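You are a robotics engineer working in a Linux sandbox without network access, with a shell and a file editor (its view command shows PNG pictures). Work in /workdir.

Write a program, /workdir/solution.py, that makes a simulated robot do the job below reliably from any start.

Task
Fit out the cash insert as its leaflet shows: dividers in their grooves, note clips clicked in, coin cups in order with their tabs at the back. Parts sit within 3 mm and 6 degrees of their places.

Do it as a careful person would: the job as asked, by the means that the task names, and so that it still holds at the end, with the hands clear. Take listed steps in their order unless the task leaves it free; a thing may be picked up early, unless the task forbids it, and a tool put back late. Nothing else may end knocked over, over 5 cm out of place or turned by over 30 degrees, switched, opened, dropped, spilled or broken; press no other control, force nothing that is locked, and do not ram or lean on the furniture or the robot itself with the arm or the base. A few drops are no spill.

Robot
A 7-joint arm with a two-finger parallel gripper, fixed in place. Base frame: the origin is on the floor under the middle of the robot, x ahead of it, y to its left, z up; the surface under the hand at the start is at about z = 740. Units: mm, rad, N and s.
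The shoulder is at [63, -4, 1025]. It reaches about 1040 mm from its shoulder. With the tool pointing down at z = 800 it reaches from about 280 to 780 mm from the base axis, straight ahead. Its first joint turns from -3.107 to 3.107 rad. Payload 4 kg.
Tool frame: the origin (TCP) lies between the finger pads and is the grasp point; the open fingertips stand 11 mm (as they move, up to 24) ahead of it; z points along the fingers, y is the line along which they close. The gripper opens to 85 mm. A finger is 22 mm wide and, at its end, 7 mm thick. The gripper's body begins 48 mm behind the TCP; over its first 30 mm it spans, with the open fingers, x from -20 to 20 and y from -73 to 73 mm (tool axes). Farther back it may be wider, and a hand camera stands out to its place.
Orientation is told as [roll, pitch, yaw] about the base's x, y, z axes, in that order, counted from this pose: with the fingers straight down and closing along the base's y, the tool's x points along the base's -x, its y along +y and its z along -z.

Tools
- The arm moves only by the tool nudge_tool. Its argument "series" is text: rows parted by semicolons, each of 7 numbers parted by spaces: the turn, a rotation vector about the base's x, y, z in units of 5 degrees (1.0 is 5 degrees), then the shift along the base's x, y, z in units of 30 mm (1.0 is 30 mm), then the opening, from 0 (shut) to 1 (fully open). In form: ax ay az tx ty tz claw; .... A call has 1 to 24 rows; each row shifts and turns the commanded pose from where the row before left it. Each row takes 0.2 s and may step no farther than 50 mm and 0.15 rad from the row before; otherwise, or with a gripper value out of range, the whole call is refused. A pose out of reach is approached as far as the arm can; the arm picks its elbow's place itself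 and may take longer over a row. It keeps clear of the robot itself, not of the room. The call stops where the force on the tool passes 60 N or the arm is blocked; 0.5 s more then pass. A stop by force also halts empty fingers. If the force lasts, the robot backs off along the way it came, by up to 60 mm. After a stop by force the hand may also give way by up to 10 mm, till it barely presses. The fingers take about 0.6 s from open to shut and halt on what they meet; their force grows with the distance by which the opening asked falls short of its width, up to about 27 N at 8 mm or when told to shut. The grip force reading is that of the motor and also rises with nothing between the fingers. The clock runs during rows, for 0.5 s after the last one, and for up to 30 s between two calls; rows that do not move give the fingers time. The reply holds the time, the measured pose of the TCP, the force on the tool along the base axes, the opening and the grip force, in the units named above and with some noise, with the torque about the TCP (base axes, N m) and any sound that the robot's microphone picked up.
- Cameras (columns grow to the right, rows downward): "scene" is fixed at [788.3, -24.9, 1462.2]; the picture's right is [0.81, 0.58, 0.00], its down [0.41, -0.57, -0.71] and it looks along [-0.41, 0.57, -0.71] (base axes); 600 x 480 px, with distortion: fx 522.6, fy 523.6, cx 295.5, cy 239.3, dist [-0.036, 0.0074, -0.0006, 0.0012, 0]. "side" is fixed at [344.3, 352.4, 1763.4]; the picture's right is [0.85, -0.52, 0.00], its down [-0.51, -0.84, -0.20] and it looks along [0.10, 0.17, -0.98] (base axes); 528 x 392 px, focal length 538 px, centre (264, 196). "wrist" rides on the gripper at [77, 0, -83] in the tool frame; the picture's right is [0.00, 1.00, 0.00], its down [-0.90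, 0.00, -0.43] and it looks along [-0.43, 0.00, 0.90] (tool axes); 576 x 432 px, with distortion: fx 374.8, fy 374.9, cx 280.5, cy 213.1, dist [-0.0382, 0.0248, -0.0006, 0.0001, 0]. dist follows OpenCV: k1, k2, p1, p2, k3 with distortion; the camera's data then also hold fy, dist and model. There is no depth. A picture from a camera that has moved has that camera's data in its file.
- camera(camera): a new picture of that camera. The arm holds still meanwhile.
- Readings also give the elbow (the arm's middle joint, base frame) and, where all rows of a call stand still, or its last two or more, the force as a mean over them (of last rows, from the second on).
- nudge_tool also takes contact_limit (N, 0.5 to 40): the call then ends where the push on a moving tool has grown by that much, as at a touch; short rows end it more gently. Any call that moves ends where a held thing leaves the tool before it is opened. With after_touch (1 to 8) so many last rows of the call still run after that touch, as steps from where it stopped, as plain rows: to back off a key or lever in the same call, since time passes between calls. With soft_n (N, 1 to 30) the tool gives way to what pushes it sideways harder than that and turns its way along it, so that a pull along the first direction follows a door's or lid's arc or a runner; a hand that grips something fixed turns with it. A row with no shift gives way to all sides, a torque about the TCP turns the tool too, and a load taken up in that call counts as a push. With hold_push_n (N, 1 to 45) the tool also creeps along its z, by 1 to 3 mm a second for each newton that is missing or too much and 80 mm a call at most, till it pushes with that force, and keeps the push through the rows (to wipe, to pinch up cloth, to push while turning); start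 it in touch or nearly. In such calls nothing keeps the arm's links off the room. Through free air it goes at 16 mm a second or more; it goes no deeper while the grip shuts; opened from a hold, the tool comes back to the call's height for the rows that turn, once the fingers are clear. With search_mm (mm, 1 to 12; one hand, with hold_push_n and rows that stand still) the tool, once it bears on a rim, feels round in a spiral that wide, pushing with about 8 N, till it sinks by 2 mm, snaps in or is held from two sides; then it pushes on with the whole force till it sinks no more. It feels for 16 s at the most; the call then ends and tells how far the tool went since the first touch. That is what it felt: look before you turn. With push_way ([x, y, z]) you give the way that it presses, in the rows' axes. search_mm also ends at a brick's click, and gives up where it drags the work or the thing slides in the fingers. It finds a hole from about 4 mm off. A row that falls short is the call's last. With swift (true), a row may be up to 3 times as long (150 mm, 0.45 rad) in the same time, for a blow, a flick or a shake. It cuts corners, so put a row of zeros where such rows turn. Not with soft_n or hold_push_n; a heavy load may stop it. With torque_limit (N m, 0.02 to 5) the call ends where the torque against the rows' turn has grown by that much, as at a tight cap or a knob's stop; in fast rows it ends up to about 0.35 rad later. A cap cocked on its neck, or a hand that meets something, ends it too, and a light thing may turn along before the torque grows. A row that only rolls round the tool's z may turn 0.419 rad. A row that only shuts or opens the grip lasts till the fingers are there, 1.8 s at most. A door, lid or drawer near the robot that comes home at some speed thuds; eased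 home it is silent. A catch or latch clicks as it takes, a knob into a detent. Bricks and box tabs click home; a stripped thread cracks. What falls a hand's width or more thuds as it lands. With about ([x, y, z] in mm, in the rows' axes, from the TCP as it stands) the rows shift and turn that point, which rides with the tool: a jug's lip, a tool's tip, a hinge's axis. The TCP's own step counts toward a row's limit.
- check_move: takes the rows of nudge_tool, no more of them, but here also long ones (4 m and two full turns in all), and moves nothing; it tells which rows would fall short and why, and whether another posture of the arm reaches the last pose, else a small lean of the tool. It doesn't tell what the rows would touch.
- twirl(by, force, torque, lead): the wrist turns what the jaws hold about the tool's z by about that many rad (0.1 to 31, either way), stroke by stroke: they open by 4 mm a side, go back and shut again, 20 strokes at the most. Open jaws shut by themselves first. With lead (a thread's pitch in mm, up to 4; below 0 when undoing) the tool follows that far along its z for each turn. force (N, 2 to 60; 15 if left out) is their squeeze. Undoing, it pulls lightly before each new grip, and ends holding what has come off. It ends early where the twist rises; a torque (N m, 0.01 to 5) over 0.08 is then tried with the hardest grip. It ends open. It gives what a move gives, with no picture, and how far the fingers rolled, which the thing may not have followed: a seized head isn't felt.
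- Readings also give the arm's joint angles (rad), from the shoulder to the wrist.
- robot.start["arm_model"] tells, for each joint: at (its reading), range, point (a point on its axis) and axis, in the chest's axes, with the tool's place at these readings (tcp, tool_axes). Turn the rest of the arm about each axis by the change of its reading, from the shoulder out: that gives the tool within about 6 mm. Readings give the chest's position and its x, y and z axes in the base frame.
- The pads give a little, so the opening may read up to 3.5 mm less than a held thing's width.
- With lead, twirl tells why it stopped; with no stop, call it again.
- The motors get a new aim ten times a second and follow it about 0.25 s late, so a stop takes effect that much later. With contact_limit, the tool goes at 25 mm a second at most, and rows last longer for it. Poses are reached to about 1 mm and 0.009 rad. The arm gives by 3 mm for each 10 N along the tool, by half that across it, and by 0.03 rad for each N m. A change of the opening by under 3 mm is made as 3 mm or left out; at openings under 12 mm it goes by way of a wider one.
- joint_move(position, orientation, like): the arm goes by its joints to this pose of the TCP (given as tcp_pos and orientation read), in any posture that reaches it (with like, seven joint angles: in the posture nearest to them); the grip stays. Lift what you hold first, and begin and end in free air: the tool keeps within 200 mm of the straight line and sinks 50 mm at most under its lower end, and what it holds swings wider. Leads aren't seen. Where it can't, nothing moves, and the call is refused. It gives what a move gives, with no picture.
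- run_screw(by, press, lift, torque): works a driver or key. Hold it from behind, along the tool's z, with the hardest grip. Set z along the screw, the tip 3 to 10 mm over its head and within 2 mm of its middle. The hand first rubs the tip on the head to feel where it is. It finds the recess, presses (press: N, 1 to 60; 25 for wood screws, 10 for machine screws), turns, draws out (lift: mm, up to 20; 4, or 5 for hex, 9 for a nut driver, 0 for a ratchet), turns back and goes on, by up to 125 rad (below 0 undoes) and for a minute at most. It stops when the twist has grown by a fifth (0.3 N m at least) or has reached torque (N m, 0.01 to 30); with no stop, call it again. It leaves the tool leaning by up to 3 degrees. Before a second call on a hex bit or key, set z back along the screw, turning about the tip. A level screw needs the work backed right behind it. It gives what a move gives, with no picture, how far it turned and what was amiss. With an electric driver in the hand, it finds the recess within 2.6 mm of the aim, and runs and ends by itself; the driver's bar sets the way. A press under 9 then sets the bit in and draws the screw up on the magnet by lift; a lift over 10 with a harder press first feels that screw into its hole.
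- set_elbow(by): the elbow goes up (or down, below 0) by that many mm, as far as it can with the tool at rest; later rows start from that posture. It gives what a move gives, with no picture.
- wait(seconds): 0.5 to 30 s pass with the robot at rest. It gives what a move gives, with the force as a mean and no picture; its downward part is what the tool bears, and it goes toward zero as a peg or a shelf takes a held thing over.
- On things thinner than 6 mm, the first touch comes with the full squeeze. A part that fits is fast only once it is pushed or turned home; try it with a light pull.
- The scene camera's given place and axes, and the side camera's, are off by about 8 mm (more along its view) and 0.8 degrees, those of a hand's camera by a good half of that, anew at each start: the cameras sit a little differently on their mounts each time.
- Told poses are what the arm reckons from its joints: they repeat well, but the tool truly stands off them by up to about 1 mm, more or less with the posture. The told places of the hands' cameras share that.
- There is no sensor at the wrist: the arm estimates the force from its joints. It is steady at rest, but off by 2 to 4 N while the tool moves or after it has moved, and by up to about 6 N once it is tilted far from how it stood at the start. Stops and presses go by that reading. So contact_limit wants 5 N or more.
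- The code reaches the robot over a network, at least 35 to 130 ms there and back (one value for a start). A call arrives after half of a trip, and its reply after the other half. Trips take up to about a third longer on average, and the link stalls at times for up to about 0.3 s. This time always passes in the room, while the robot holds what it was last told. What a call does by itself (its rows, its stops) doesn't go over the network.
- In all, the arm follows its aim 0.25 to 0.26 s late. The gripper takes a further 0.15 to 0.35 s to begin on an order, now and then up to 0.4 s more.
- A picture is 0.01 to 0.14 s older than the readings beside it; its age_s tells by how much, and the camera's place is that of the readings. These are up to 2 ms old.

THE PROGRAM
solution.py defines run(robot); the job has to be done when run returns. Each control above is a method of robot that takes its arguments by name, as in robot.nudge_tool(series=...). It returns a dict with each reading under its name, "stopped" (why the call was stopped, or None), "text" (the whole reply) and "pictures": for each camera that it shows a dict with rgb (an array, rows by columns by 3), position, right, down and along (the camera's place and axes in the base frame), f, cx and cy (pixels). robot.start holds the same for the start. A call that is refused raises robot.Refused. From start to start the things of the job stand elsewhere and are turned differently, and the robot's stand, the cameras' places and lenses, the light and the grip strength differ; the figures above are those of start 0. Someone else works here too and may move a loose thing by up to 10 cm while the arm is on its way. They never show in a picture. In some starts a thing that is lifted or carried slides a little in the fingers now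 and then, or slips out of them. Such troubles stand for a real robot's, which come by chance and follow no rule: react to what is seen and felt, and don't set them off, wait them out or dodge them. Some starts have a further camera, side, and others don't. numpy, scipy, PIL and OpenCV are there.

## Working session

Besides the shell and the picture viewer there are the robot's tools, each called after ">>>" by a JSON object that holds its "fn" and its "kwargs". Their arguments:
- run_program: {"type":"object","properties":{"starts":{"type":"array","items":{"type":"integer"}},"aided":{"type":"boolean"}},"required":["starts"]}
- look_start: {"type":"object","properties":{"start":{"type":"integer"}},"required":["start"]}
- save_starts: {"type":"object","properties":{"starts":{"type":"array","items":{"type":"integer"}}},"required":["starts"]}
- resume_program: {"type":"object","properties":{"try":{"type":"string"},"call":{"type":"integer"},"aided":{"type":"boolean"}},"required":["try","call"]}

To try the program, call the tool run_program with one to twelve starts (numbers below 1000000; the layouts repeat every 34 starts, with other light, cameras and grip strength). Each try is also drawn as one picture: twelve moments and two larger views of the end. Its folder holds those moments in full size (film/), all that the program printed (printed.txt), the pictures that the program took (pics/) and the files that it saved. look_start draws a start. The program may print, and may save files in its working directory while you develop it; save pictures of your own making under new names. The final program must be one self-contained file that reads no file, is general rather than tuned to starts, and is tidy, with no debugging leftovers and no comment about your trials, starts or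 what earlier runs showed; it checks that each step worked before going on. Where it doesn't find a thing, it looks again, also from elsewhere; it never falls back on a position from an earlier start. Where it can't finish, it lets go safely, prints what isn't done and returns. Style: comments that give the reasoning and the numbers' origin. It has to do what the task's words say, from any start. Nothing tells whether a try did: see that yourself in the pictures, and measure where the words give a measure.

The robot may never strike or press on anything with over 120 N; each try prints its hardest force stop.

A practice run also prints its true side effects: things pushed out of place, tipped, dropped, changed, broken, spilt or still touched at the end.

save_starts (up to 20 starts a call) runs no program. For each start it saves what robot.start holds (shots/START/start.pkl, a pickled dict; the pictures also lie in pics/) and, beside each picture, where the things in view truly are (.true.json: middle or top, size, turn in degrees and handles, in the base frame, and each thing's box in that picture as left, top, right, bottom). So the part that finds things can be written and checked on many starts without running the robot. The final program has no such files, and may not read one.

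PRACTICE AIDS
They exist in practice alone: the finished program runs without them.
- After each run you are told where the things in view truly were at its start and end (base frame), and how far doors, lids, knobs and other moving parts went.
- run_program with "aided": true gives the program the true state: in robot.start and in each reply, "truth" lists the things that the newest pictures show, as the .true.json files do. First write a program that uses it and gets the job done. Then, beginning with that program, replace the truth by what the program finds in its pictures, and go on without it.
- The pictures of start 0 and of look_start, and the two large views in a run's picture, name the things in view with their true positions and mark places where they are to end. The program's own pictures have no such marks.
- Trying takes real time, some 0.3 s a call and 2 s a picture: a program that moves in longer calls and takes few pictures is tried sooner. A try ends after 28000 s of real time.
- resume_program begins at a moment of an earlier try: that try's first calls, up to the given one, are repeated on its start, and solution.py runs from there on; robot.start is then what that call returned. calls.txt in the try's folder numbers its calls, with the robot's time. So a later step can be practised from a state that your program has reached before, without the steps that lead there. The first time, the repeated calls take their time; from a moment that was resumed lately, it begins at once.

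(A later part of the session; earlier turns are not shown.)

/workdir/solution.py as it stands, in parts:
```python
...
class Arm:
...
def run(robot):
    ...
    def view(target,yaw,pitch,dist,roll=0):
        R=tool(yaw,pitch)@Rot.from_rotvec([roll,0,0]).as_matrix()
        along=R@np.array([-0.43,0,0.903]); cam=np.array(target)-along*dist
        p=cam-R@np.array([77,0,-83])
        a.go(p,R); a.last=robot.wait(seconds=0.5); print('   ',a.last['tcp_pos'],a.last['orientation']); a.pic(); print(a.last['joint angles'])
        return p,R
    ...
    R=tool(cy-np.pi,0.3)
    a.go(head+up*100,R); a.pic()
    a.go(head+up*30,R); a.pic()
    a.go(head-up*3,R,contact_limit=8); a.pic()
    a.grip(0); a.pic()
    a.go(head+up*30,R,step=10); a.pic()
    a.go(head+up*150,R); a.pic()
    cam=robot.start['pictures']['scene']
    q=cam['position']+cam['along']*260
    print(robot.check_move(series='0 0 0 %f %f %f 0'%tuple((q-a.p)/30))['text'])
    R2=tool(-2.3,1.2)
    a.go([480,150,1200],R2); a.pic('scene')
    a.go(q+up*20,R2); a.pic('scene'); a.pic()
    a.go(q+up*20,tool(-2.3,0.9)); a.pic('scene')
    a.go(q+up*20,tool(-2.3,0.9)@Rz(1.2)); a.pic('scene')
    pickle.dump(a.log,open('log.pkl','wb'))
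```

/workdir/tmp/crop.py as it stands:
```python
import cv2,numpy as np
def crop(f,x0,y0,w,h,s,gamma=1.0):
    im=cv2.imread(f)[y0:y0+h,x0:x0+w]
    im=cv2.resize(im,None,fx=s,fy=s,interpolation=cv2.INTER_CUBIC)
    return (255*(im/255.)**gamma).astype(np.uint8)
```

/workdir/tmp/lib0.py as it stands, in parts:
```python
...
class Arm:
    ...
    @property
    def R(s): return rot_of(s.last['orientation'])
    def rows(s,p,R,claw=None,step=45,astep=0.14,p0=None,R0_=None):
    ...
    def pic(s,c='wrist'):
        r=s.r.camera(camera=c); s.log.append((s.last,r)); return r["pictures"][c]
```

View /workdir/tmp/a.png

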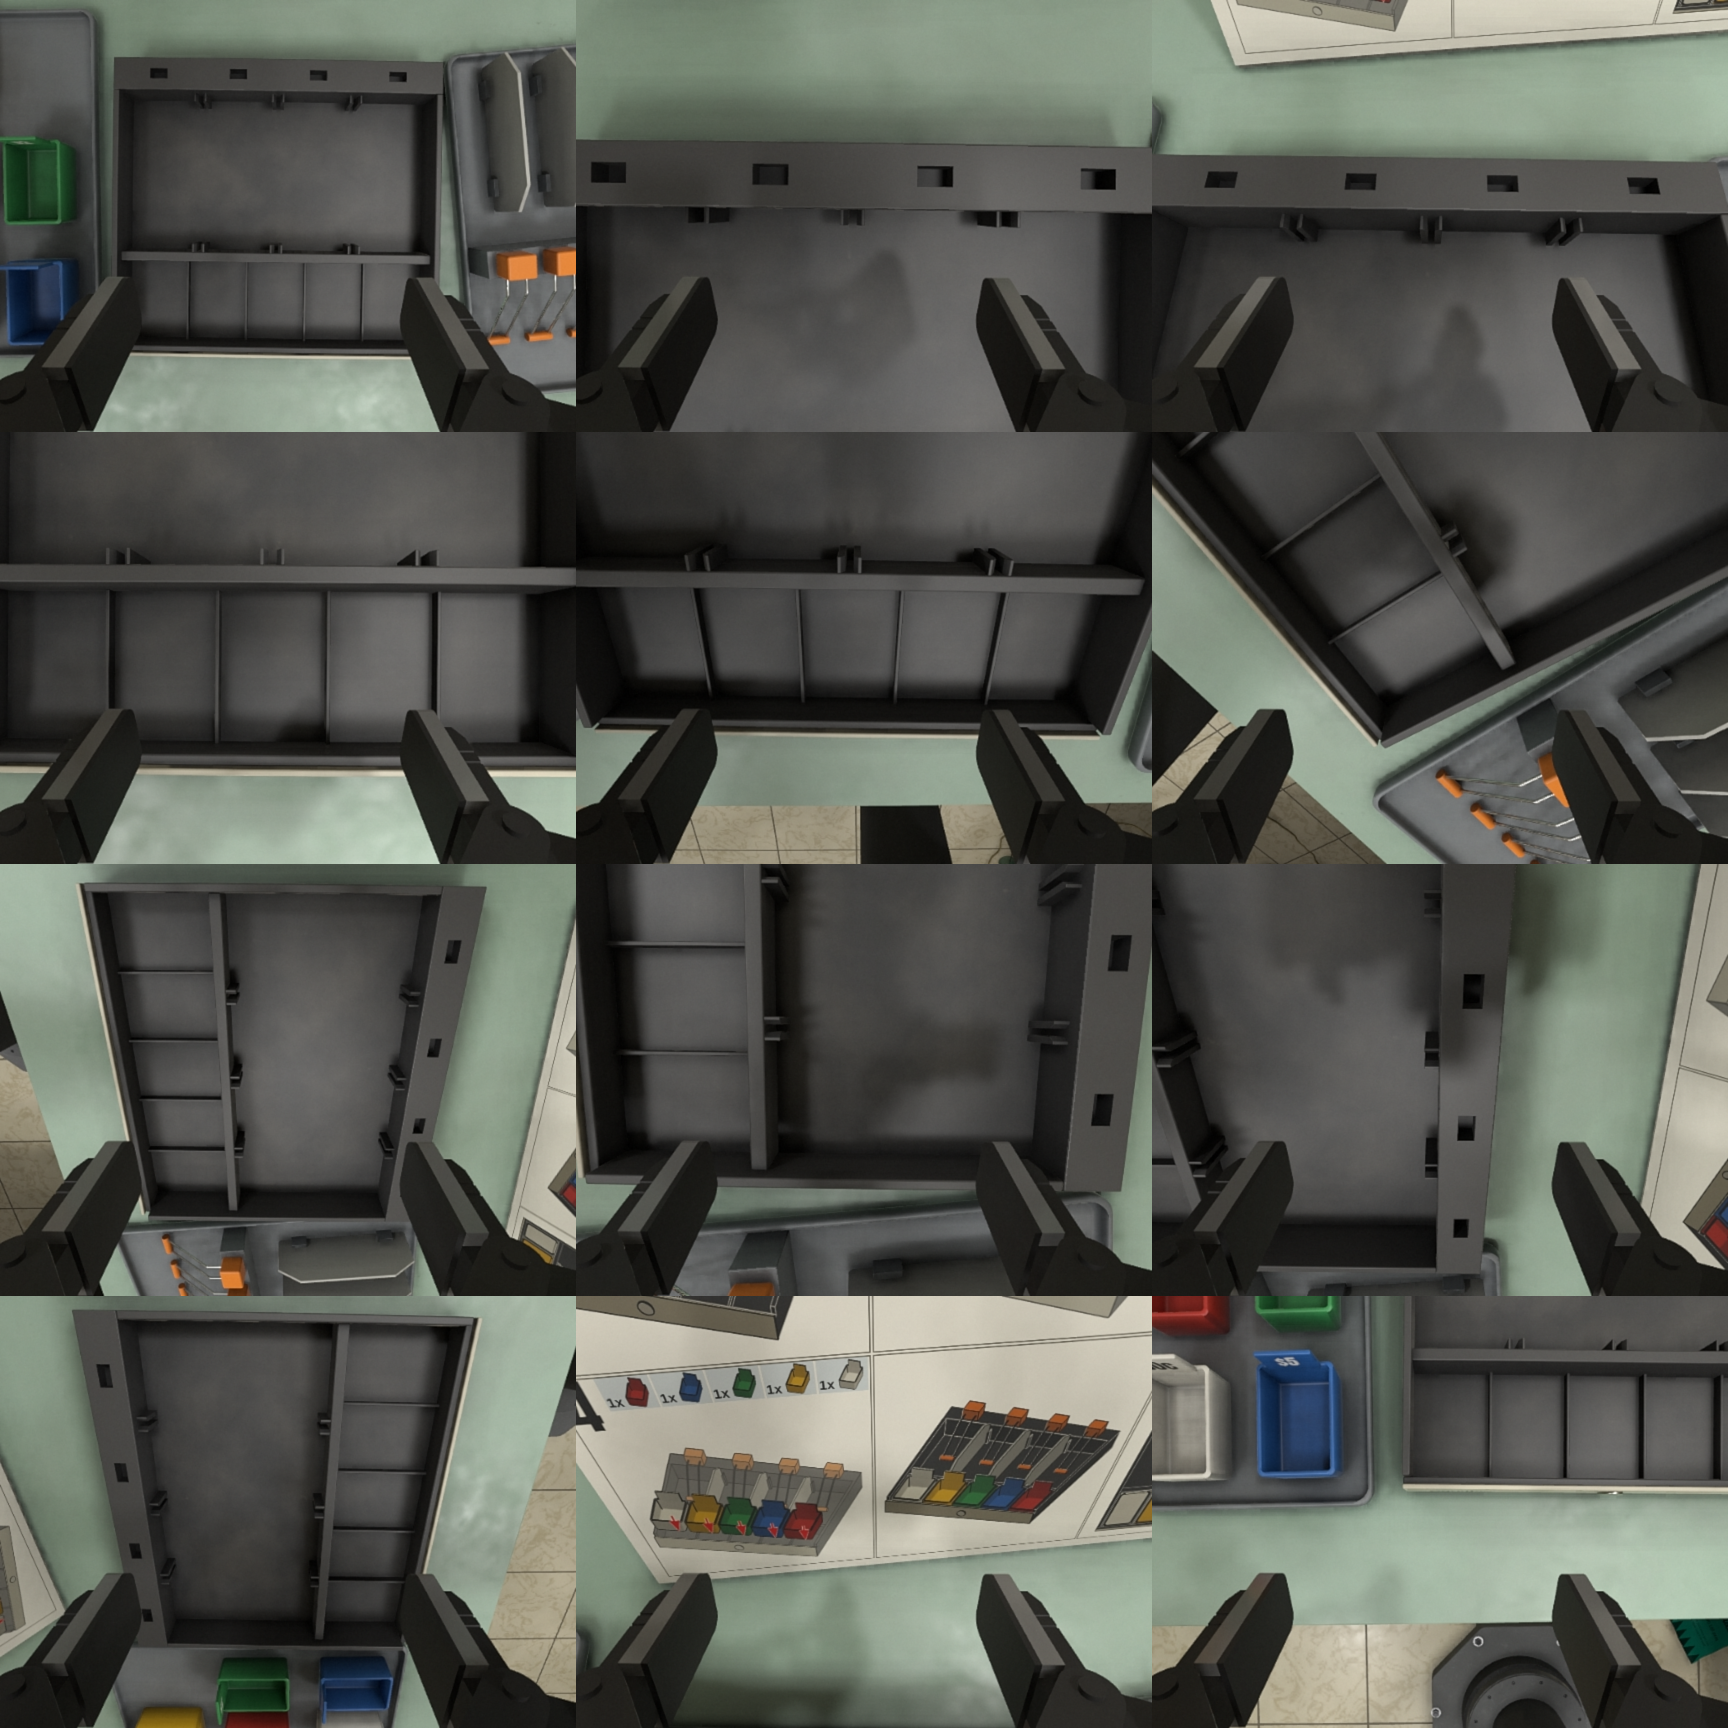

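View /workdir/tmp/b.png

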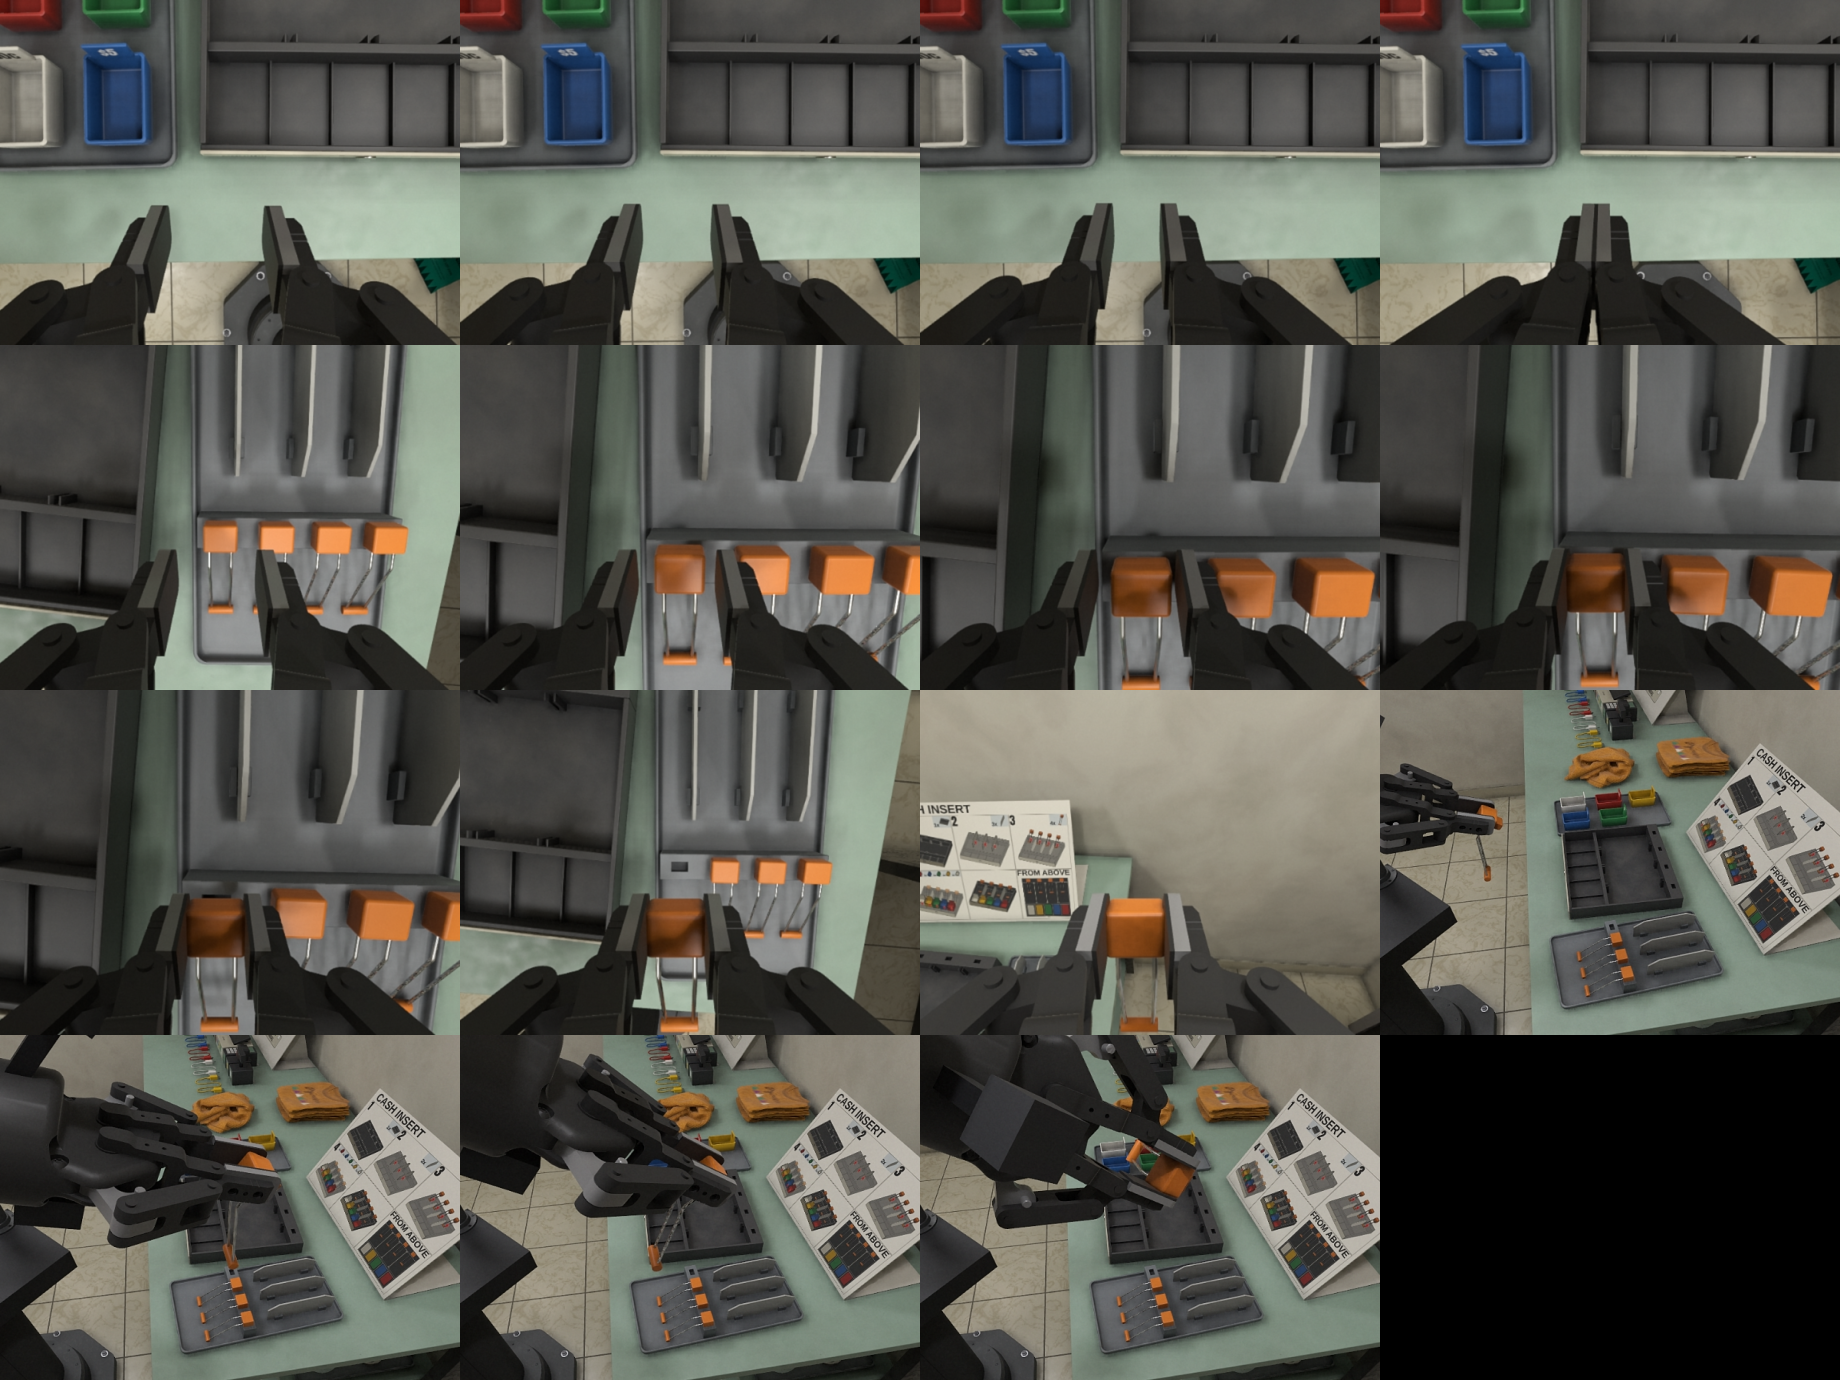

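```bash
cd /workdir; python3 - <<'E'
import sys; sys.path.insert(0,'tmp')
from crop import *
d='runs/006_start0/pics/'
a=crop(d+'085_scene.png',70,120,140,150,4,0.55)
b=crop(d+'087_scene.png',250,130,140,150,4,0.55)
c=crop(d+'092_scene.png',250,110,140,150,4,0.55)
e=crop(d+'088_wrist.png',200,240,140,150,4,0.55)
f=crop(d+'080_wrist.png',200,230,140,150,4,0.55)
g=crop(d+'082_wrist.png',210,190,140,150,4,0.55)
cv2.imwrite('tmp/a.png',np.vstack([np.hstack([a,b,c]),np.hstack([e,f,g])]))
E
```

```text
(no output)
```

View /workdir/tmp/a.png

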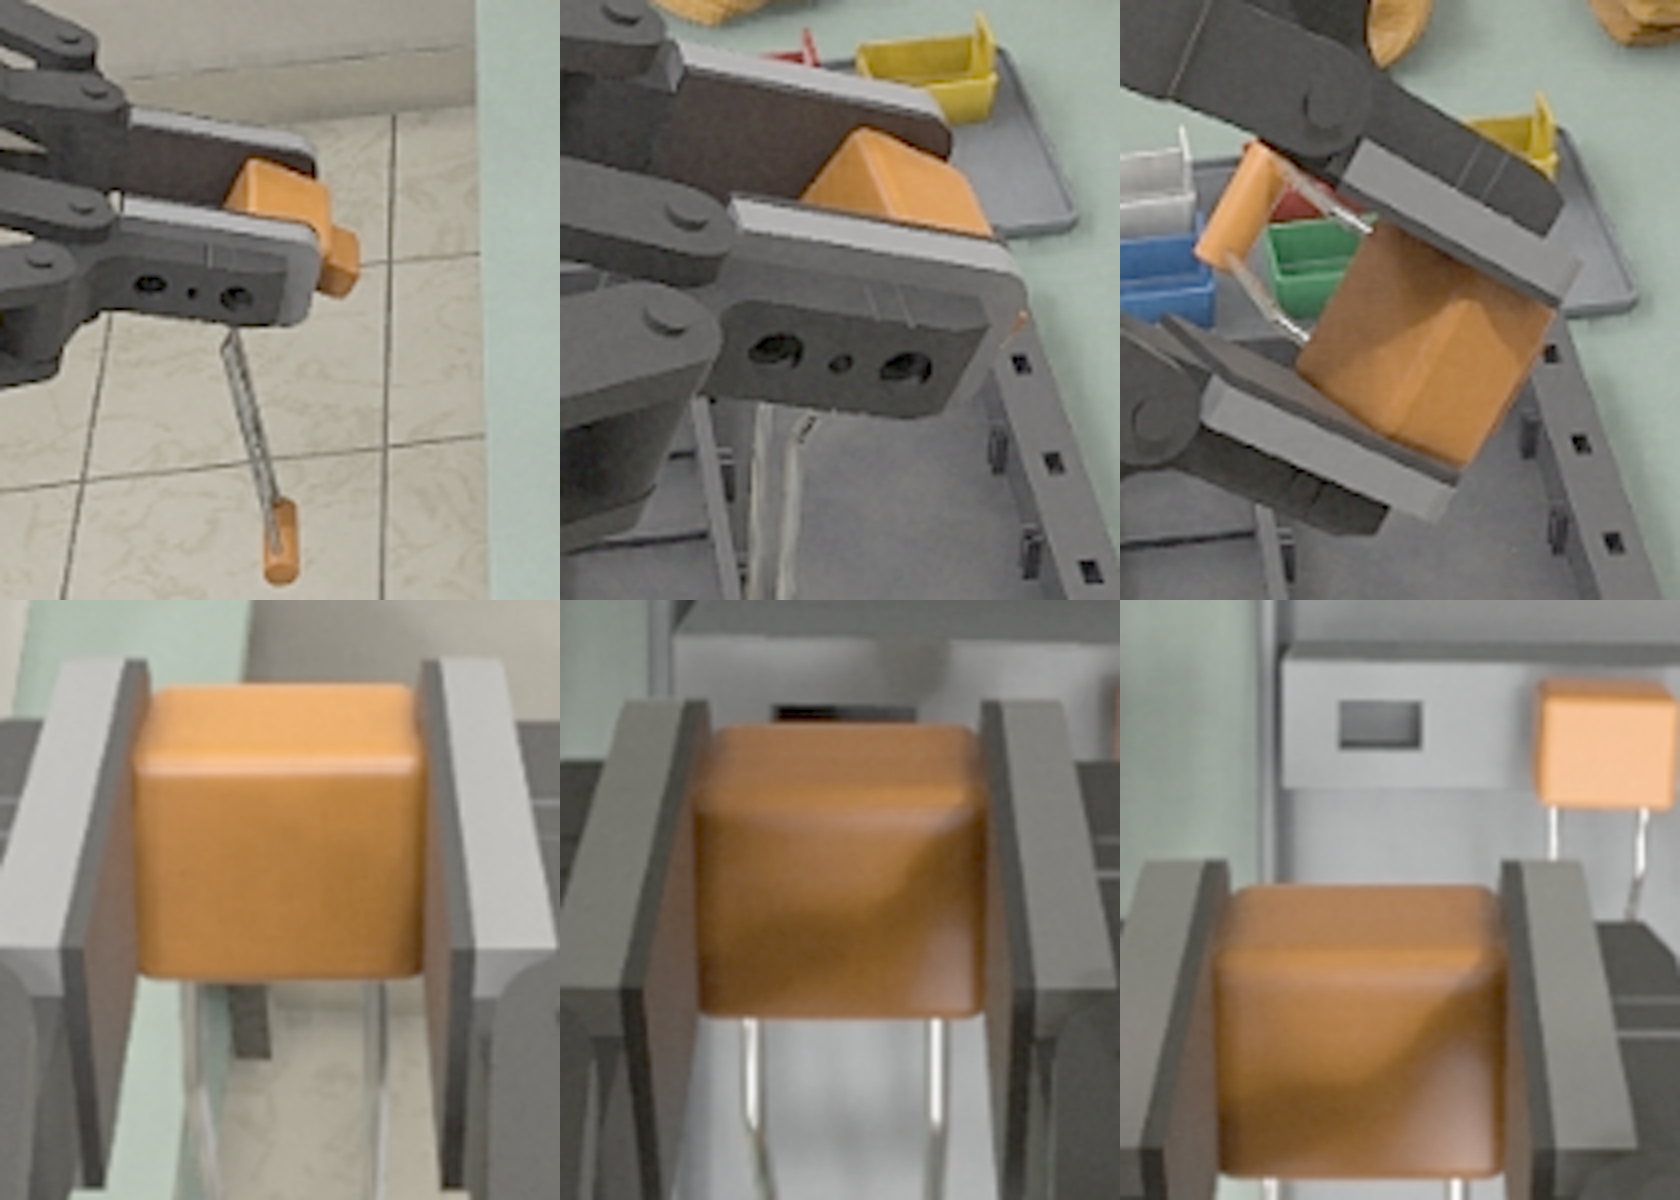

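```bash
cd /workdir; mkdir -p dev; cat > dev/eng.py <<'E'
import numpy as np, cv2
from scipy.spatial.transform import Rotation
def rotvec(v): return Rotation.from_rotvec(v).as_matrix()
def Rz(a): return rotvec([0,0,a])
def pose(R=None,t=(0,0,0)):
    T=np.eye(4); T[:3,3]=t
    if R is not None: T[:3,:3]=R
    return T
def inv(T): return pose(T[:3,:3].T,-T[:3,:3].T@T[:3,3])
def apply(T,P): return np.asarray(P,float)@T[:3,:3].T+T[:3,3]
def twist(v): return pose(rotvec(v[3:]),v[:3])
def tool_pose(r): return pose(Rotation.from_euler('xyz',r['orientation']).as_matrix()@np.diag([-1.,1,-1]),r['tcp_pos'])

class Solid:
    def __init__(s,lower,upper,colour,edges=True):
        lower,upper=np.array(lower,float),np.array(upper,float); n=len(lower)
        mid=(lower.mean(0)+upper.mean(0))/2
        faces=[lower[:3],upper[:3]]+[(lower[i],lower[(i+1)%n],upper[i]) for i in range(n)]
        s.planes=[]
        for a,b,c in faces:
            N=np.cross(b-a,c-a); N/=np.linalg.norm(N)
            if N@(mid-a)>0: N=-N
            s.planes.append([*N,N@a])
        s.edges=[(r[i],r[(i+1)%n]) for r in (lower,upper) for i in range(n)]+list(zip(lower,upper)) if edges else []
        s.colour=colour; s.corners=np.vstack([lower,upper])
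def box(x,y,z,colour,edges=True):
    ring=[(x[0],y[0]),(x[1],y[0]),(x[1],y[1]),(x[0],y[1])]
    return Solid([(*p,z[0]) for p in ring],[(*p,z[1]) for p in ring],colour,edges)
def plate(x,outline,colour,edges=True):
    return Solid([(x[0],*p) for p in outline],[(x[1],*p) for p in outline],colour,edges)

class Shape:
    def __init__(s,solids,spacing=3.0):
        k=max(len(b.planes) for b in solids)
        s.planes=np.array([b.planes+[b.planes[0]]*(k-len(b.planes)) for b in solids],np.float32)
        s.colours=np.array([b.colour for b in solids],float)
        s.edges=np.array([e for b in solids for e in b.edges]).reshape(-1,2,3)
        C=np.vstack([b.corners for b in solids]); s.lo,s.hi=C.min(0),C.max(0)
        L=np.linalg.norm(s.edges[:,1]-s.edges[:,0],axis=1)
        n=np.where(L<2.5,0,np.maximum(1,(L/spacing).astype(int)))
        s.ei=np.repeat(np.arange(len(L)),n)
        s.et=np.concatenate([(np.arange(m)+0.5)/max(m,1) for m in n]) if len(L) else np.zeros(0)
        s.points,s.dirs=s.sample(s.ei,s.et)
    def sample(s,ei,et):
        d=s.edges[ei,1]-s.edges[ei,0]
        return s.edges[ei,0]+d*et[:,None],d/np.linalg.norm(d,axis=1,keepdims=True)
    def cast(s,o,D):
        with np.errstate(divide='ignore',invalid='ignore'):
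            a,b=(s.lo-o)/D,(s.hi-o)/D
            near=np.flatnonzero(np.minimum(a,b).max(1)<=np.maximum(a,b).min(1))
            N=s.planes[...,:3]
            den=np.einsum('skj,nj->ksn',N,D[near].astype(np.float32))
            t=(s.planes[...,3]-N@o.astype(np.float32)).T[:,:,None]/den
        tin=np.where(den<0,t,-np.inf); enter=tin.max(0); leave=np.where(den>=0,t,np.inf).min(0)
        enter[(enter>leave)|(enter<=0)]=np.inf
        which=enter.argmin(0); i=np.arange(len(near))
        face=tin[:,which,i].argmax(0)
        return near,enter[which,i],N[which,face],s.colours[which]

class View:
    def __init__(s,pic,hand=None):
        s.rgb=pic['rgb']; s.hand=hand
        s.img=cv2.GaussianBlur(s.rgb.astype(np.float32),(0,0),0.6)
        R=np.array([pic['right'],pic['down'],pic['along']]).T
        u,_,vt=np.linalg.svd(R); s.told=pose(u@vt,pic['position'])
        s.f=np.array([pic['f'],pic.get('fy',pic['f'])]); s.c=np.array([pic['cx'],pic['cy']])
        s.dist=np.array(pic.get('dist',np.zeros(5)),float)
    def pixel(s,Q):
        z=np.maximum(Q[...,2],1.0); x,y=Q[...,0]/z,Q[...,1]/z
        k1,k2,p1,p2,k3=s.dist; r=np.minimum(x*x+y*y,2.0); g=1+r*(k1+r*(k2+r*k3))
        return np.stack([x*g+2*p1*x*y+p2*(r+2*x*x),y*g+p1*(r+2*y*y)+2*p2*x*y],-1)*s.f+s.c
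    def rays(s,uv):
        K=np.array([[s.f[0],0,s.c[0]],[0,s.f[1],s.c[1]],[0,0,1]])
        xy=cv2.undistortPoints(np.asarray(uv,float).reshape(-1,1,2),K,s.dist).reshape(-1,2)
        return np.c_[xy,np.ones(len(xy))]
BENCH=(150,175,150)
def render(cam,D,scene,back=BENCH):
    """depth and colour along camera rays D"""
    depth=np.full(len(D),np.inf); col=np.tile(np.array(back,float),(len(D),1))
    for shape,T in scene:
        M=inv(T)@cam
        near,t,N,c=shape.cast(M[:3,3],D@M[:3,:3].T)
        k=t<depth[near]; depth[near[k]]=t[k]
        up=np.clip(N[k]@T[2,:3],0,1)
        col[near[k]]=c[k]*(0.5+0.5*up)[:,None]
    return depth,col
def visible(view,cam,shape,T,scene,gap=1.5,back=BENCH):
    M=inv(cam)@T
    Q=apply(M,shape.points); uv=view.pixel(Q)
    h,w=view.rgb.shape[:2]
    tang=view.pixel(Q+0.5*shape.dirs@M[:3,:3].T)-uv; L=np.linalg.norm(tang,axis=1)
    i=np.flatnonzero((Q[:,2]>30)&(uv>4).all(1)&(uv<(w-5,h-5)).all(1)&(L*Q[:,2]/view.f[0]>0.15))
    n=np.c_[-tang[i,1],tang[i,0]]/L[i,None]; D=Q[i]/Q[i,2:]
    off=np.c_[n/view.f,np.zeros(len(i))]
    d,c=render(cam,np.vstack([D+g*off for g in (-gap,-0.05,0.05,gap)]),scene,back)
    d=d.reshape(4,-1); c=c.reshape(4,-1,3)
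    step=c[2]-c[1]; size=np.linalg.norm(step,axis=1)
    ok=(np.abs(d[1:3].min(0)-Q[i,2])<0.7)&(size>0.22*np.linalg.norm(c[1]+c[2],axis=1)/2)
    ok&=(np.linalg.norm(c[0]-c[1],axis=1)<0.3*size)&(np.linalg.norm(c[3]-c[2],axis=1)<0.3*size)&~np.isnan(c).any((0,2))
    return i[ok],uv[i][ok],n[ok],step[ok]/size[ok,None]
def profile(view,uv,n,u,reach):
    s=np.arange(-reach-1,reach+1.01,0.5); t=np.c_[n[:,1],-n[:,0]]
    prof=0
    for k in (-1.2,0,1.2):
        P=(uv[:,None]+s[None,:,None]*n[:,None]+k*t[:,None]).astype(np.float32)
        prof=prof+cv2.remap(view.img,P[...,0],P[...,1],cv2.INTER_CUBIC,borderMode=cv2.BORDER_REPLICATE)/3
    g=np.einsum('nsc,nc->ns',prof[:,2:]-prof[:,:-2],u)
    return s[1:-1],g,np.linalg.norm(prof[:,1:-1],axis=2)
def match(view,uv,n,u,reach):
    s,g,level=profile(view,uv,n,u,reach)
    rel=g/(level+40)
    peak=(g[:,1:-1]>=g[:,:-2])&(g[:,1:-1]>g[:,2:])
    score=np.where(peak,np.sqrt(np.maximum(rel[:,1:-1],0))*np.exp(-0.5*(s[1:-1]/(0.8*reach))**2),0)
    j=score.argmax(1)+1; r=np.arange(len(uv))
    a,b,c=g[r,j-1],g[r,j],g[r,j+1]
    off=s[j]+0.25*(a-c)/np.minimum(a-2*b+c,-1e-6)
    strength=np.where(score.max(1)>0,rel[r,j],0)
    return np.clip(off,-reach,reach),strength
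E
cat > dev/models.py <<'E'
from eng import *
DARK=(88,86,86); CREAM=(205,200,180); HIDE=(np.nan,)*3
INS=dict(hw=138,wall=5,back=126.5,rail=100,H=40,floor=3,front=-121,fin=-116,fplate=-124,Hp=40,hwp=138,m0=-43,m1=-36,Hm=30,
  sp=66.8,sy=113,sw=7.2,sd=4.2,gp=66.8,gi=2,go=5,gl=6,gh=29,gh2=29,bp=53,bw=1,bh=6)
def insert(p):
    g=type('P',(),p); S=[]
    S.append(box((-g.hw,g.hw),(g.front,g.back),(0,g.floor),DARK))
    for s in (-1,1): S.append(box(sorted((s*g.hw,s*(g.hw-g.wall))),(g.front,g.rail),(0,g.H),DARK))
    S.append(box((-g.hw,g.hw),(g.front,g.fin),(0,g.H),DARK))
    S.append(box((-g.hwp,g.hwp),(g.fplate,g.front),(0,g.Hp),CREAM))
    S.append(box((-g.hw,g.hw),(g.rail,g.sy-g.sd),(0,g.H),DARK))
    S.append(box((-g.hw,g.hw),(g.sy+g.sd,g.back),(0,g.H),DARK))
    xs=[-g.hw]+[k*g.sp+d for k in (-1.5,-.5,.5,1.5) for d in (-g.sw,g.sw)]+[g.hw]
    for a,b in zip(xs[::2],xs[1::2]): S.append(box((a,b),(g.sy-g.sd,g.sy+g.sd),(0,g.H),DARK))
    for k in (-1.5,-.5,.5,1.5): S.append(box((k*g.sp-g.sw,k*g.sp+g.sw),(g.sy-g.sd,g.sy+g.sd),(0,g.H-12),(44,43,43),False))
    S.append(box((-g.hw+g.wall,g.hw-g.wall),(g.m0,g.m1),(0,g.Hm),DARK))
    for k in (-1,0,1):
        for s in (-1,1):
            x=sorted((k*g.gp+s*g.gi,k*g.gp+s*g.go))
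            S.append(box(x,(g.m1,g.m1+g.gl),(0,g.gh),DARK)); S.append(box(x,(g.rail-g.gl,g.rail),(0,g.gh2),DARK))
    for k in (-1.5,-.5,.5,1.5): S.append(box((k*g.bp-g.bw,k*g.bp+g.bw),(g.fin,g.m0),(0,g.bh),DARK))
    return Shape(S)
def hand_mask(w):
    h=w/2; S=[]
    for s in (-1,1):
        S.append(Solid([(x,s*y,27) for x,y in ((-15,h-4),(17,h-4),(17,h+13),(-15,h+13))],[(x,s*y,-14) for x,y in ((-15,h-4),(17,h-4),(17,h+22),(-15,h+22))],HIDE,False))
        S.append(Solid([(x,s*y,-14) for x,y in ((-20,h-4),(22,h-4),(22,h+34),(-20,h+34))],[(x,s*y,-50) for x,y in ((-20,0),(24,0),(24,80),(-20,80))],HIDE,False))
    return Shape(S)
def overlay(view,cam,scene,scale=2,gamma=0.6,items=None):
    im=(255*(cv2.resize(view.rgb,None,fx=scale,fy=scale,interpolation=cv2.INTER_CUBIC)/255.)**gamma).astype(np.uint8)[...,::-1].copy()
    for shape,T in (items or scene):
        if len(shape.points)==0: continue
        i,uv,n,u=visible(view,cam,shape,T,scene)
        if not len(i): continue
        off,st=match(view,uv,n,u,3)
        for p,o,s in zip(uv,off,st):
            c=(0,255,0) if abs(o)<0.6 and s>0.02 else (0,200,255) if abs(o)<1.5 and s>0.02 else (0,0,255)
            cv2.circle(im,tuple(np.round(((p+0.5)*scale-0.5)*16).astype(int)),16,c,-1,cv2.LINE_AA,4)
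    return im
E
cat > dev/fit_ins.py <<'E'
import sys,pickle; sys.path.insert(0,'dev')
from models import *
from scipy.optimize import least_squares
L=pickle.load(open('runs/006_start0/log.pkl','rb'))[:10]+pickle.load(open('runs/005_start0/log.pkl','rb'))[:5]+pickle.load(open('runs/005_start0/log.pkl','rb'))[11:14]
V=[View(r['pictures']['wrist'],tool_pose(l)) for l,r in L]
for v in V[:5]: M=inv(v.hand)@v.told; print(M[:3,3].round(2),Rotation.from_matrix(M[:3,:3]).as_rotvec().round(4))
T=pose(Rz(np.radians(-46)),(408,531,740)); sh=insert(INS); hm=hand_mask(85)
ims=[overlay(v,v.told,[(sh,T),(hm,v.hand)],scale=1.5) for v in (V[0],V[1],V[6],V[9])]
cv2.imwrite('tmp/a.png',np.vstack([np.hstack(ims[:2]),np.hstack(ims[2:])]))
E
time python3 dev/fit_ins.py
```

```text
[ 76.69  -0.35 -82.57] [-0.3501 -0.3484  1.5436]
[ 76.72  -0.32 -83.03] [-0.3493 -0.3486  1.5427]
[ 76.87  -0.26 -83.  ] [-0.3488 -0.3485  1.5425]
[ 7.689e+01 -5.000e-02 -8.283e+01] [-0.3491 -0.3497  1.5414]
[ 76.74  -0.34 -82.91] [-0.3498 -0.3474  1.5429]
real	0m0.953s
user	0m0.795s
sys	0m0.253s
```

View /workdir/tmp/a.png

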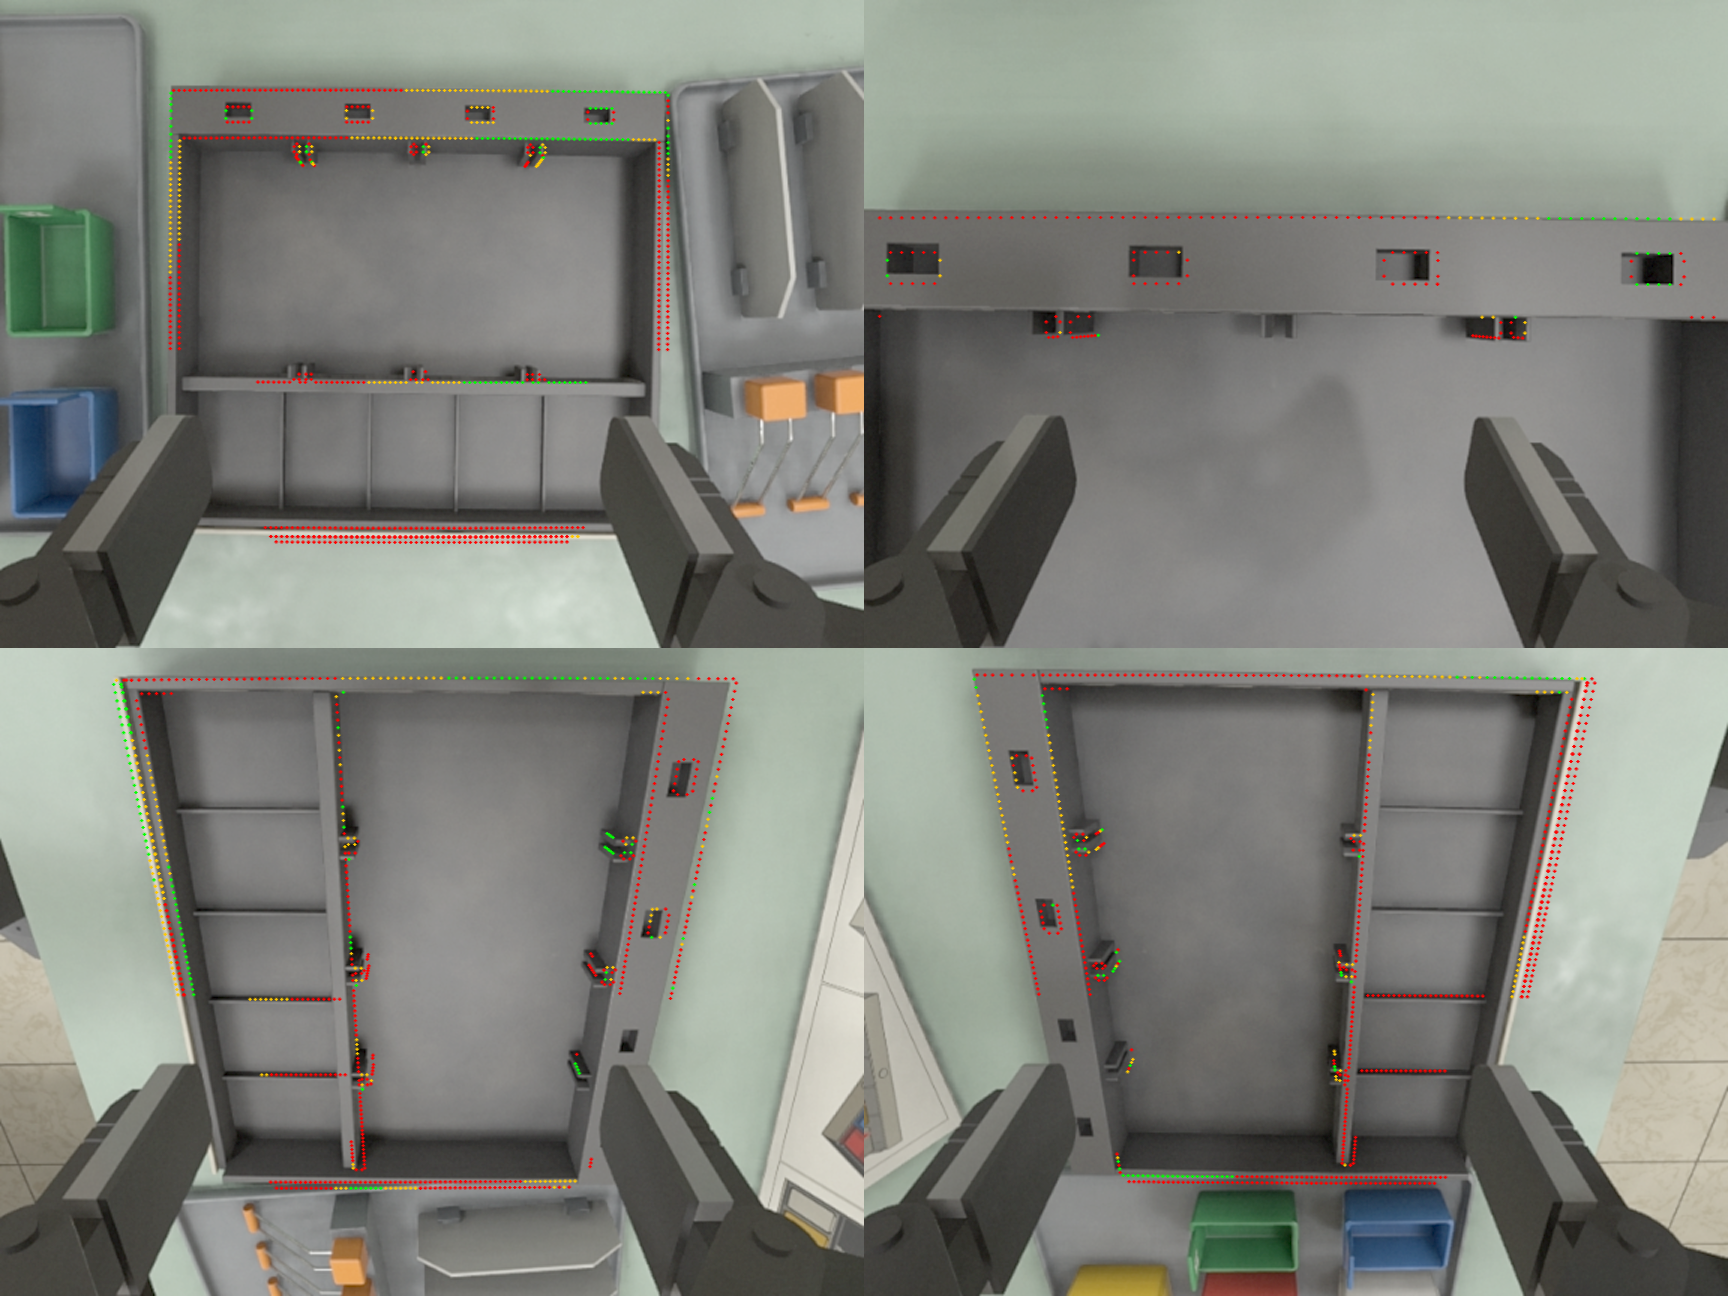

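```bash
cd /workdir; python3 - <<'E'
import re
s=open('dev/models.py').read()
a=s.index('def hand_mask'); b=s.index('def overlay')
s=s[:a]+'''def tip(w): return 24.3-13.3*((w/85)**2*0.75+(w/85)**6*0.25)
def hand_mask(w):
    h=w/2; S=[]; z=tip(w)
    for s in (-1,1):
        ring=lambda x,y0,y1,z:[(-x,s*y0,z),(x,s*y0,z),(x,s*y1,z),(-x,s*y1,z)]
        S.append(Solid(ring(13,h-2,h+10,z+2),ring(13,h-2,h+20,z-37),HIDE,False))
        S.append(Solid(ring(16,h-2,h+30,z-35),ring(22,h-2,h+60,z-80),HIDE,False))
    return Shape(S)
'''+s[b:]
open('dev/models.py','w').write(s)
E
cat > dev/offfit.py <<'E'
from models import *
def dimfit(V,build,P,free,objs,X0=None,sched=(8,6,4,3,2,2,2),sv=(0.4,0.002),extra=None,back=BENCH,fixX=False,verbose=True,osig=(50,50,0.5,1e-4,1e-4,1),Dv=None,prior=2.0):
    """objs: list of poses; V: views (v.w opening)"""
    P=dict(P); P0=dict(P); X=np.zeros(6) if X0 is None else np.array(X0,float); objs=[T.copy() for T in objs]; O0=[T.copy() for T in objs]
    Dv=np.zeros((len(V),6)) if Dv is None else Dv.copy(); Do=np.zeros((len(objs),6))
    nf=len(free); no=len(objs); n=nf+6+6*no+6*len(V)
    camf=lambda k,X,d: V[k].told@twist(X)@twist(d)
    for reach in sched:
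        sh=build(P); shd=[build({**P,f:P[f]+0.01}) for f in free]
        H=np.zeros((n,n)); g=np.zeros(n); stats=[]
        for k,v in enumerate(V):
            cam=camf(k,X,Dv[k]); scene=[(sh,T) for T in objs]+[(hand_mask(getattr(v,'w',85)),v.hand)]+(extra or [])
            for o,T in enumerate(objs):
                i,uv,nn,u=visible(v,cam,sh,T,scene,back=back)
                if len(i)<3: continue
                off,st=match(v,uv,nn,u,reach)
                w=np.minimum(st/0.06,1)**2/(1+(off/max(0.5,reach/4))**2)**2
                pts=sh.points[i]; J=np.zeros((len(i),n))
                f=lambda cam,T,p:((v.pixel(apply(inv(cam)@T,p))-uv)*nn).sum(1)
                for a in range(nf): J[:,a]=f(cam,T,shd[a].sample(sh.ei[i],sh.et[i])[0])/0.01
                for a in range(6):
                    e=np.zeros(6); e[a]=1e-4
                    J[:,nf+a]=J[:,nf+6+6*no+6*k+a]=f(cam@twist(e),T,pts)/1e-4
                    J[:,nf+6+6*o+a]=f(cam,T@twist(e),pts)/1e-4
                H+=J.T@(J*w[:,None]); g+=J.T@(w*off); stats.append((np.sum(w*off**2),w.sum(),len(i)))
        sig=np.r_[[prior]*nf,[1e-5]*6 if fixX else [5]*3+[0.01]*3,list(osig)*no,([sv[0]]*3+[sv[1]]*3)*len(V)]
        cur=np.r_[[P[f]-P0[f] for f in free],X*(not fixX),Do.ravel(),Dv.ravel()]
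        Hp=H+np.diag(1/sig**2); d=np.linalg.solve(Hp,g-cur/sig**2)
        for a,f in enumerate(free): P[f]+=d[a]
        X+=d[nf:nf+6]; Do+=d[nf+6:nf+6+6*no].reshape(-1,6); Dv+=d[nf+6+6*no:].reshape(-1,6)
        objs=[T@twist(x) for T,x in zip(O0,Do)]
        s=np.sum(stats,0)
        if verbose: print(reach,'rms %.3f  w %.0f/%d'%(np.sqrt(s[0]/s[1]),s[1],s[2]))
    sd=np.sqrt(np.diag(np.linalg.inv(Hp)))
    if verbose:
        print({f:(round(float(P[f]),2),round(float(sd[a]),2)) for a,f in enumerate(free)}); print('X',X[:3].round(2),np.degrees(X[3:]).round(3))
        for T in objs: print('obj',T[:3,3].round(2),Rotation.from_matrix(T[:3,:3]).as_euler('xyz',degrees=True).round(2))
    return P,X,objs,Dv,[camf(k,X,Dv[k]) for k in range(len(V))]
def sheet(ims,cols,out):
    ims=list(ims)
    while len(ims)%cols: ims.append(np.zeros_like(ims[0]))
    cv2.imwrite(out,np.vstack([np.hstack(ims[i:i+cols]) for i in range(0,len(ims),cols)]))
def load(run):
    import pickle
    V=[]
    for l,r in pickle.load(open(f'runs/{run}/log.pkl','rb')):
        if 'wrist' in r['pictures']:
            v=View(r['pictures']['wrist'],tool_pose(l)); v.w=l['grip_width']; V.append(v)
    return V
E
cat > dev/fit_ins.py <<'E'
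import sys,pickle; sys.path.insert(0,'dev')
from offfit import *
np.set_printoptions(suppress=True,linewidth=200)
A=load('006_start0'); B=load('005_start0')
V=A[:10]+B[:5]+B[11:14]
T=pose(Rz(np.radians(-46.4)),(408,531,740))
INS.update(m0=-41,m1=-34,sp=66,gp=66,fplate=-122,front=-119.5,fin=-114.5)
P,X,objs,Dv,cams=dimfit(V,insert,INS,[],[T],sched=(10,8,6))
free=[k for k in INS if k not in('H','back')]
P,X,objs,Dv,cams=dimfit(V,insert,INS,free,objs,X,Dv=Dv,sched=(6,5,4,3,3,2,2,2))
print(np.c_[Dv[:,:3],np.degrees(Dv[:,3:])].round(2))
pickle.dump((P,X,objs,Dv),open('tmp/ins.pkl','wb'))
sh=insert(P); hm=hand_mask(85)
sheet([overlay(V[k],cams[k],[(sh,objs[0]),(hm,V[k].hand)],scale=1.5) for k in (0,2,4,7)],2,'tmp/a.png')
E
time python3 dev/fit_ins.py
```

```text
10 rms 2.015  w 2740/11024
8 rms 1.221  w 4023/10997
6 rms 0.815  w 4431/11003
{}
X [ 2.05  0.31 -0.86] [-0.141 -0.082 -0.247]
obj [408.11 530.56 739.99] [  0.     0.   -46.35]
6 rms 0.717  w 5092/11028
5 rms 0.524  w 5497/10599
4 rms 0.401  w 5496/10522
3 rms 0.317  w 5186/10671
3 rms 0.312  w 5273/10669
2 rms 0.224  w 4625/10664
2 rms 0.215  w 4768/10650
2 rms 0.209  w 4867/10575
{'hw': (136.91, 0.16), 'wall': (4.7, 0.05), 'rail': (99.76, 0.05), 'floor': (3.0, 2.0), 'front': (-117.75, 0.28), 'fin': (-113.06, 0.29), 'fplate': (-120.12, 0.29), 'Hp': (43.23, 0.23), 'hwp': (136.39, 0.37), 'm0': (-42.6, 0.2), 'm1': (-35.36, 0.19), 'Hm': (31.67, 0.13), 'sp': (65.98, 0.11), 'sy': (113.32, 0.05), 'sw': (7.14, 0.07), 'sd': (4.15, 0.03), 'gp': (65.63, 0.11), 'gi': (2.25, 0.08), 'go': (5.0, 0.08), 'gl': (6.71, 0.06), 'gh': (30.72, 0.26), 'gh2': (31.26, 0.24), 'bp': (52.68, 0.1), 'bw': (-0.06, 0.23), 'bh': (8.12, 0.88)}
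X [2.84 1.25 0.57] [-0.039 -0.106 -0.57 ]
obj [407.68 530.19 739.83] [ -0.    -0.   -46.11]
[[ 0.22  0.04  0.46  0.01  0.04 -0.04]
 [ 0.02  0.23 -0.11 -0.07 -0.   -0.02]
 [-0.24  0.49 -0.33 -0.05 -0.09 -0.01]
 [ 0.18 -0.64  0.73  0.14 -0.03 -0.05]
 [-0.21 -0.73  0.82  0.24 -0.1  -0.02]
 [ 0.18  0.01  0.11 -0.08  0.04 -0.01]
 [ 0.3   0.38 -0.19  0.    0.08 -0.03]
 [-0.76 -0.31 -0.64  0.09 -0.26 -0.02]
 [ 0.3   0.09 -0.03 -0.02  0.05  0.01]
 [-0.01  0.18 -0.25 -0.06  0.13  0.03]
 [ 0.21  0.63  0.75 -0.07  0.11  0.01]
 [-0.01 -0.28 -1.41 -0.04  0.   -0.03]
 [ 0.1  -0.23 -1.35 -0.06  0.01 -0.01]
 [-0.24 -0.21  0.02  0.03 -0.09  0.04]
 [-0.04  0.27  0.81 -0.19 -0.01  0.05]
 [ 0.24 -0.11 -0.08  0.04  0.11  0.04]
 [-0.09  0.11  0.43  0.14  0.04  0.03]
 [-0.12  0.1   0.26 -0.04 -0.05  0.02]]
real	0m10.166s
user	0m17.394s
sys	0m1.203s
```

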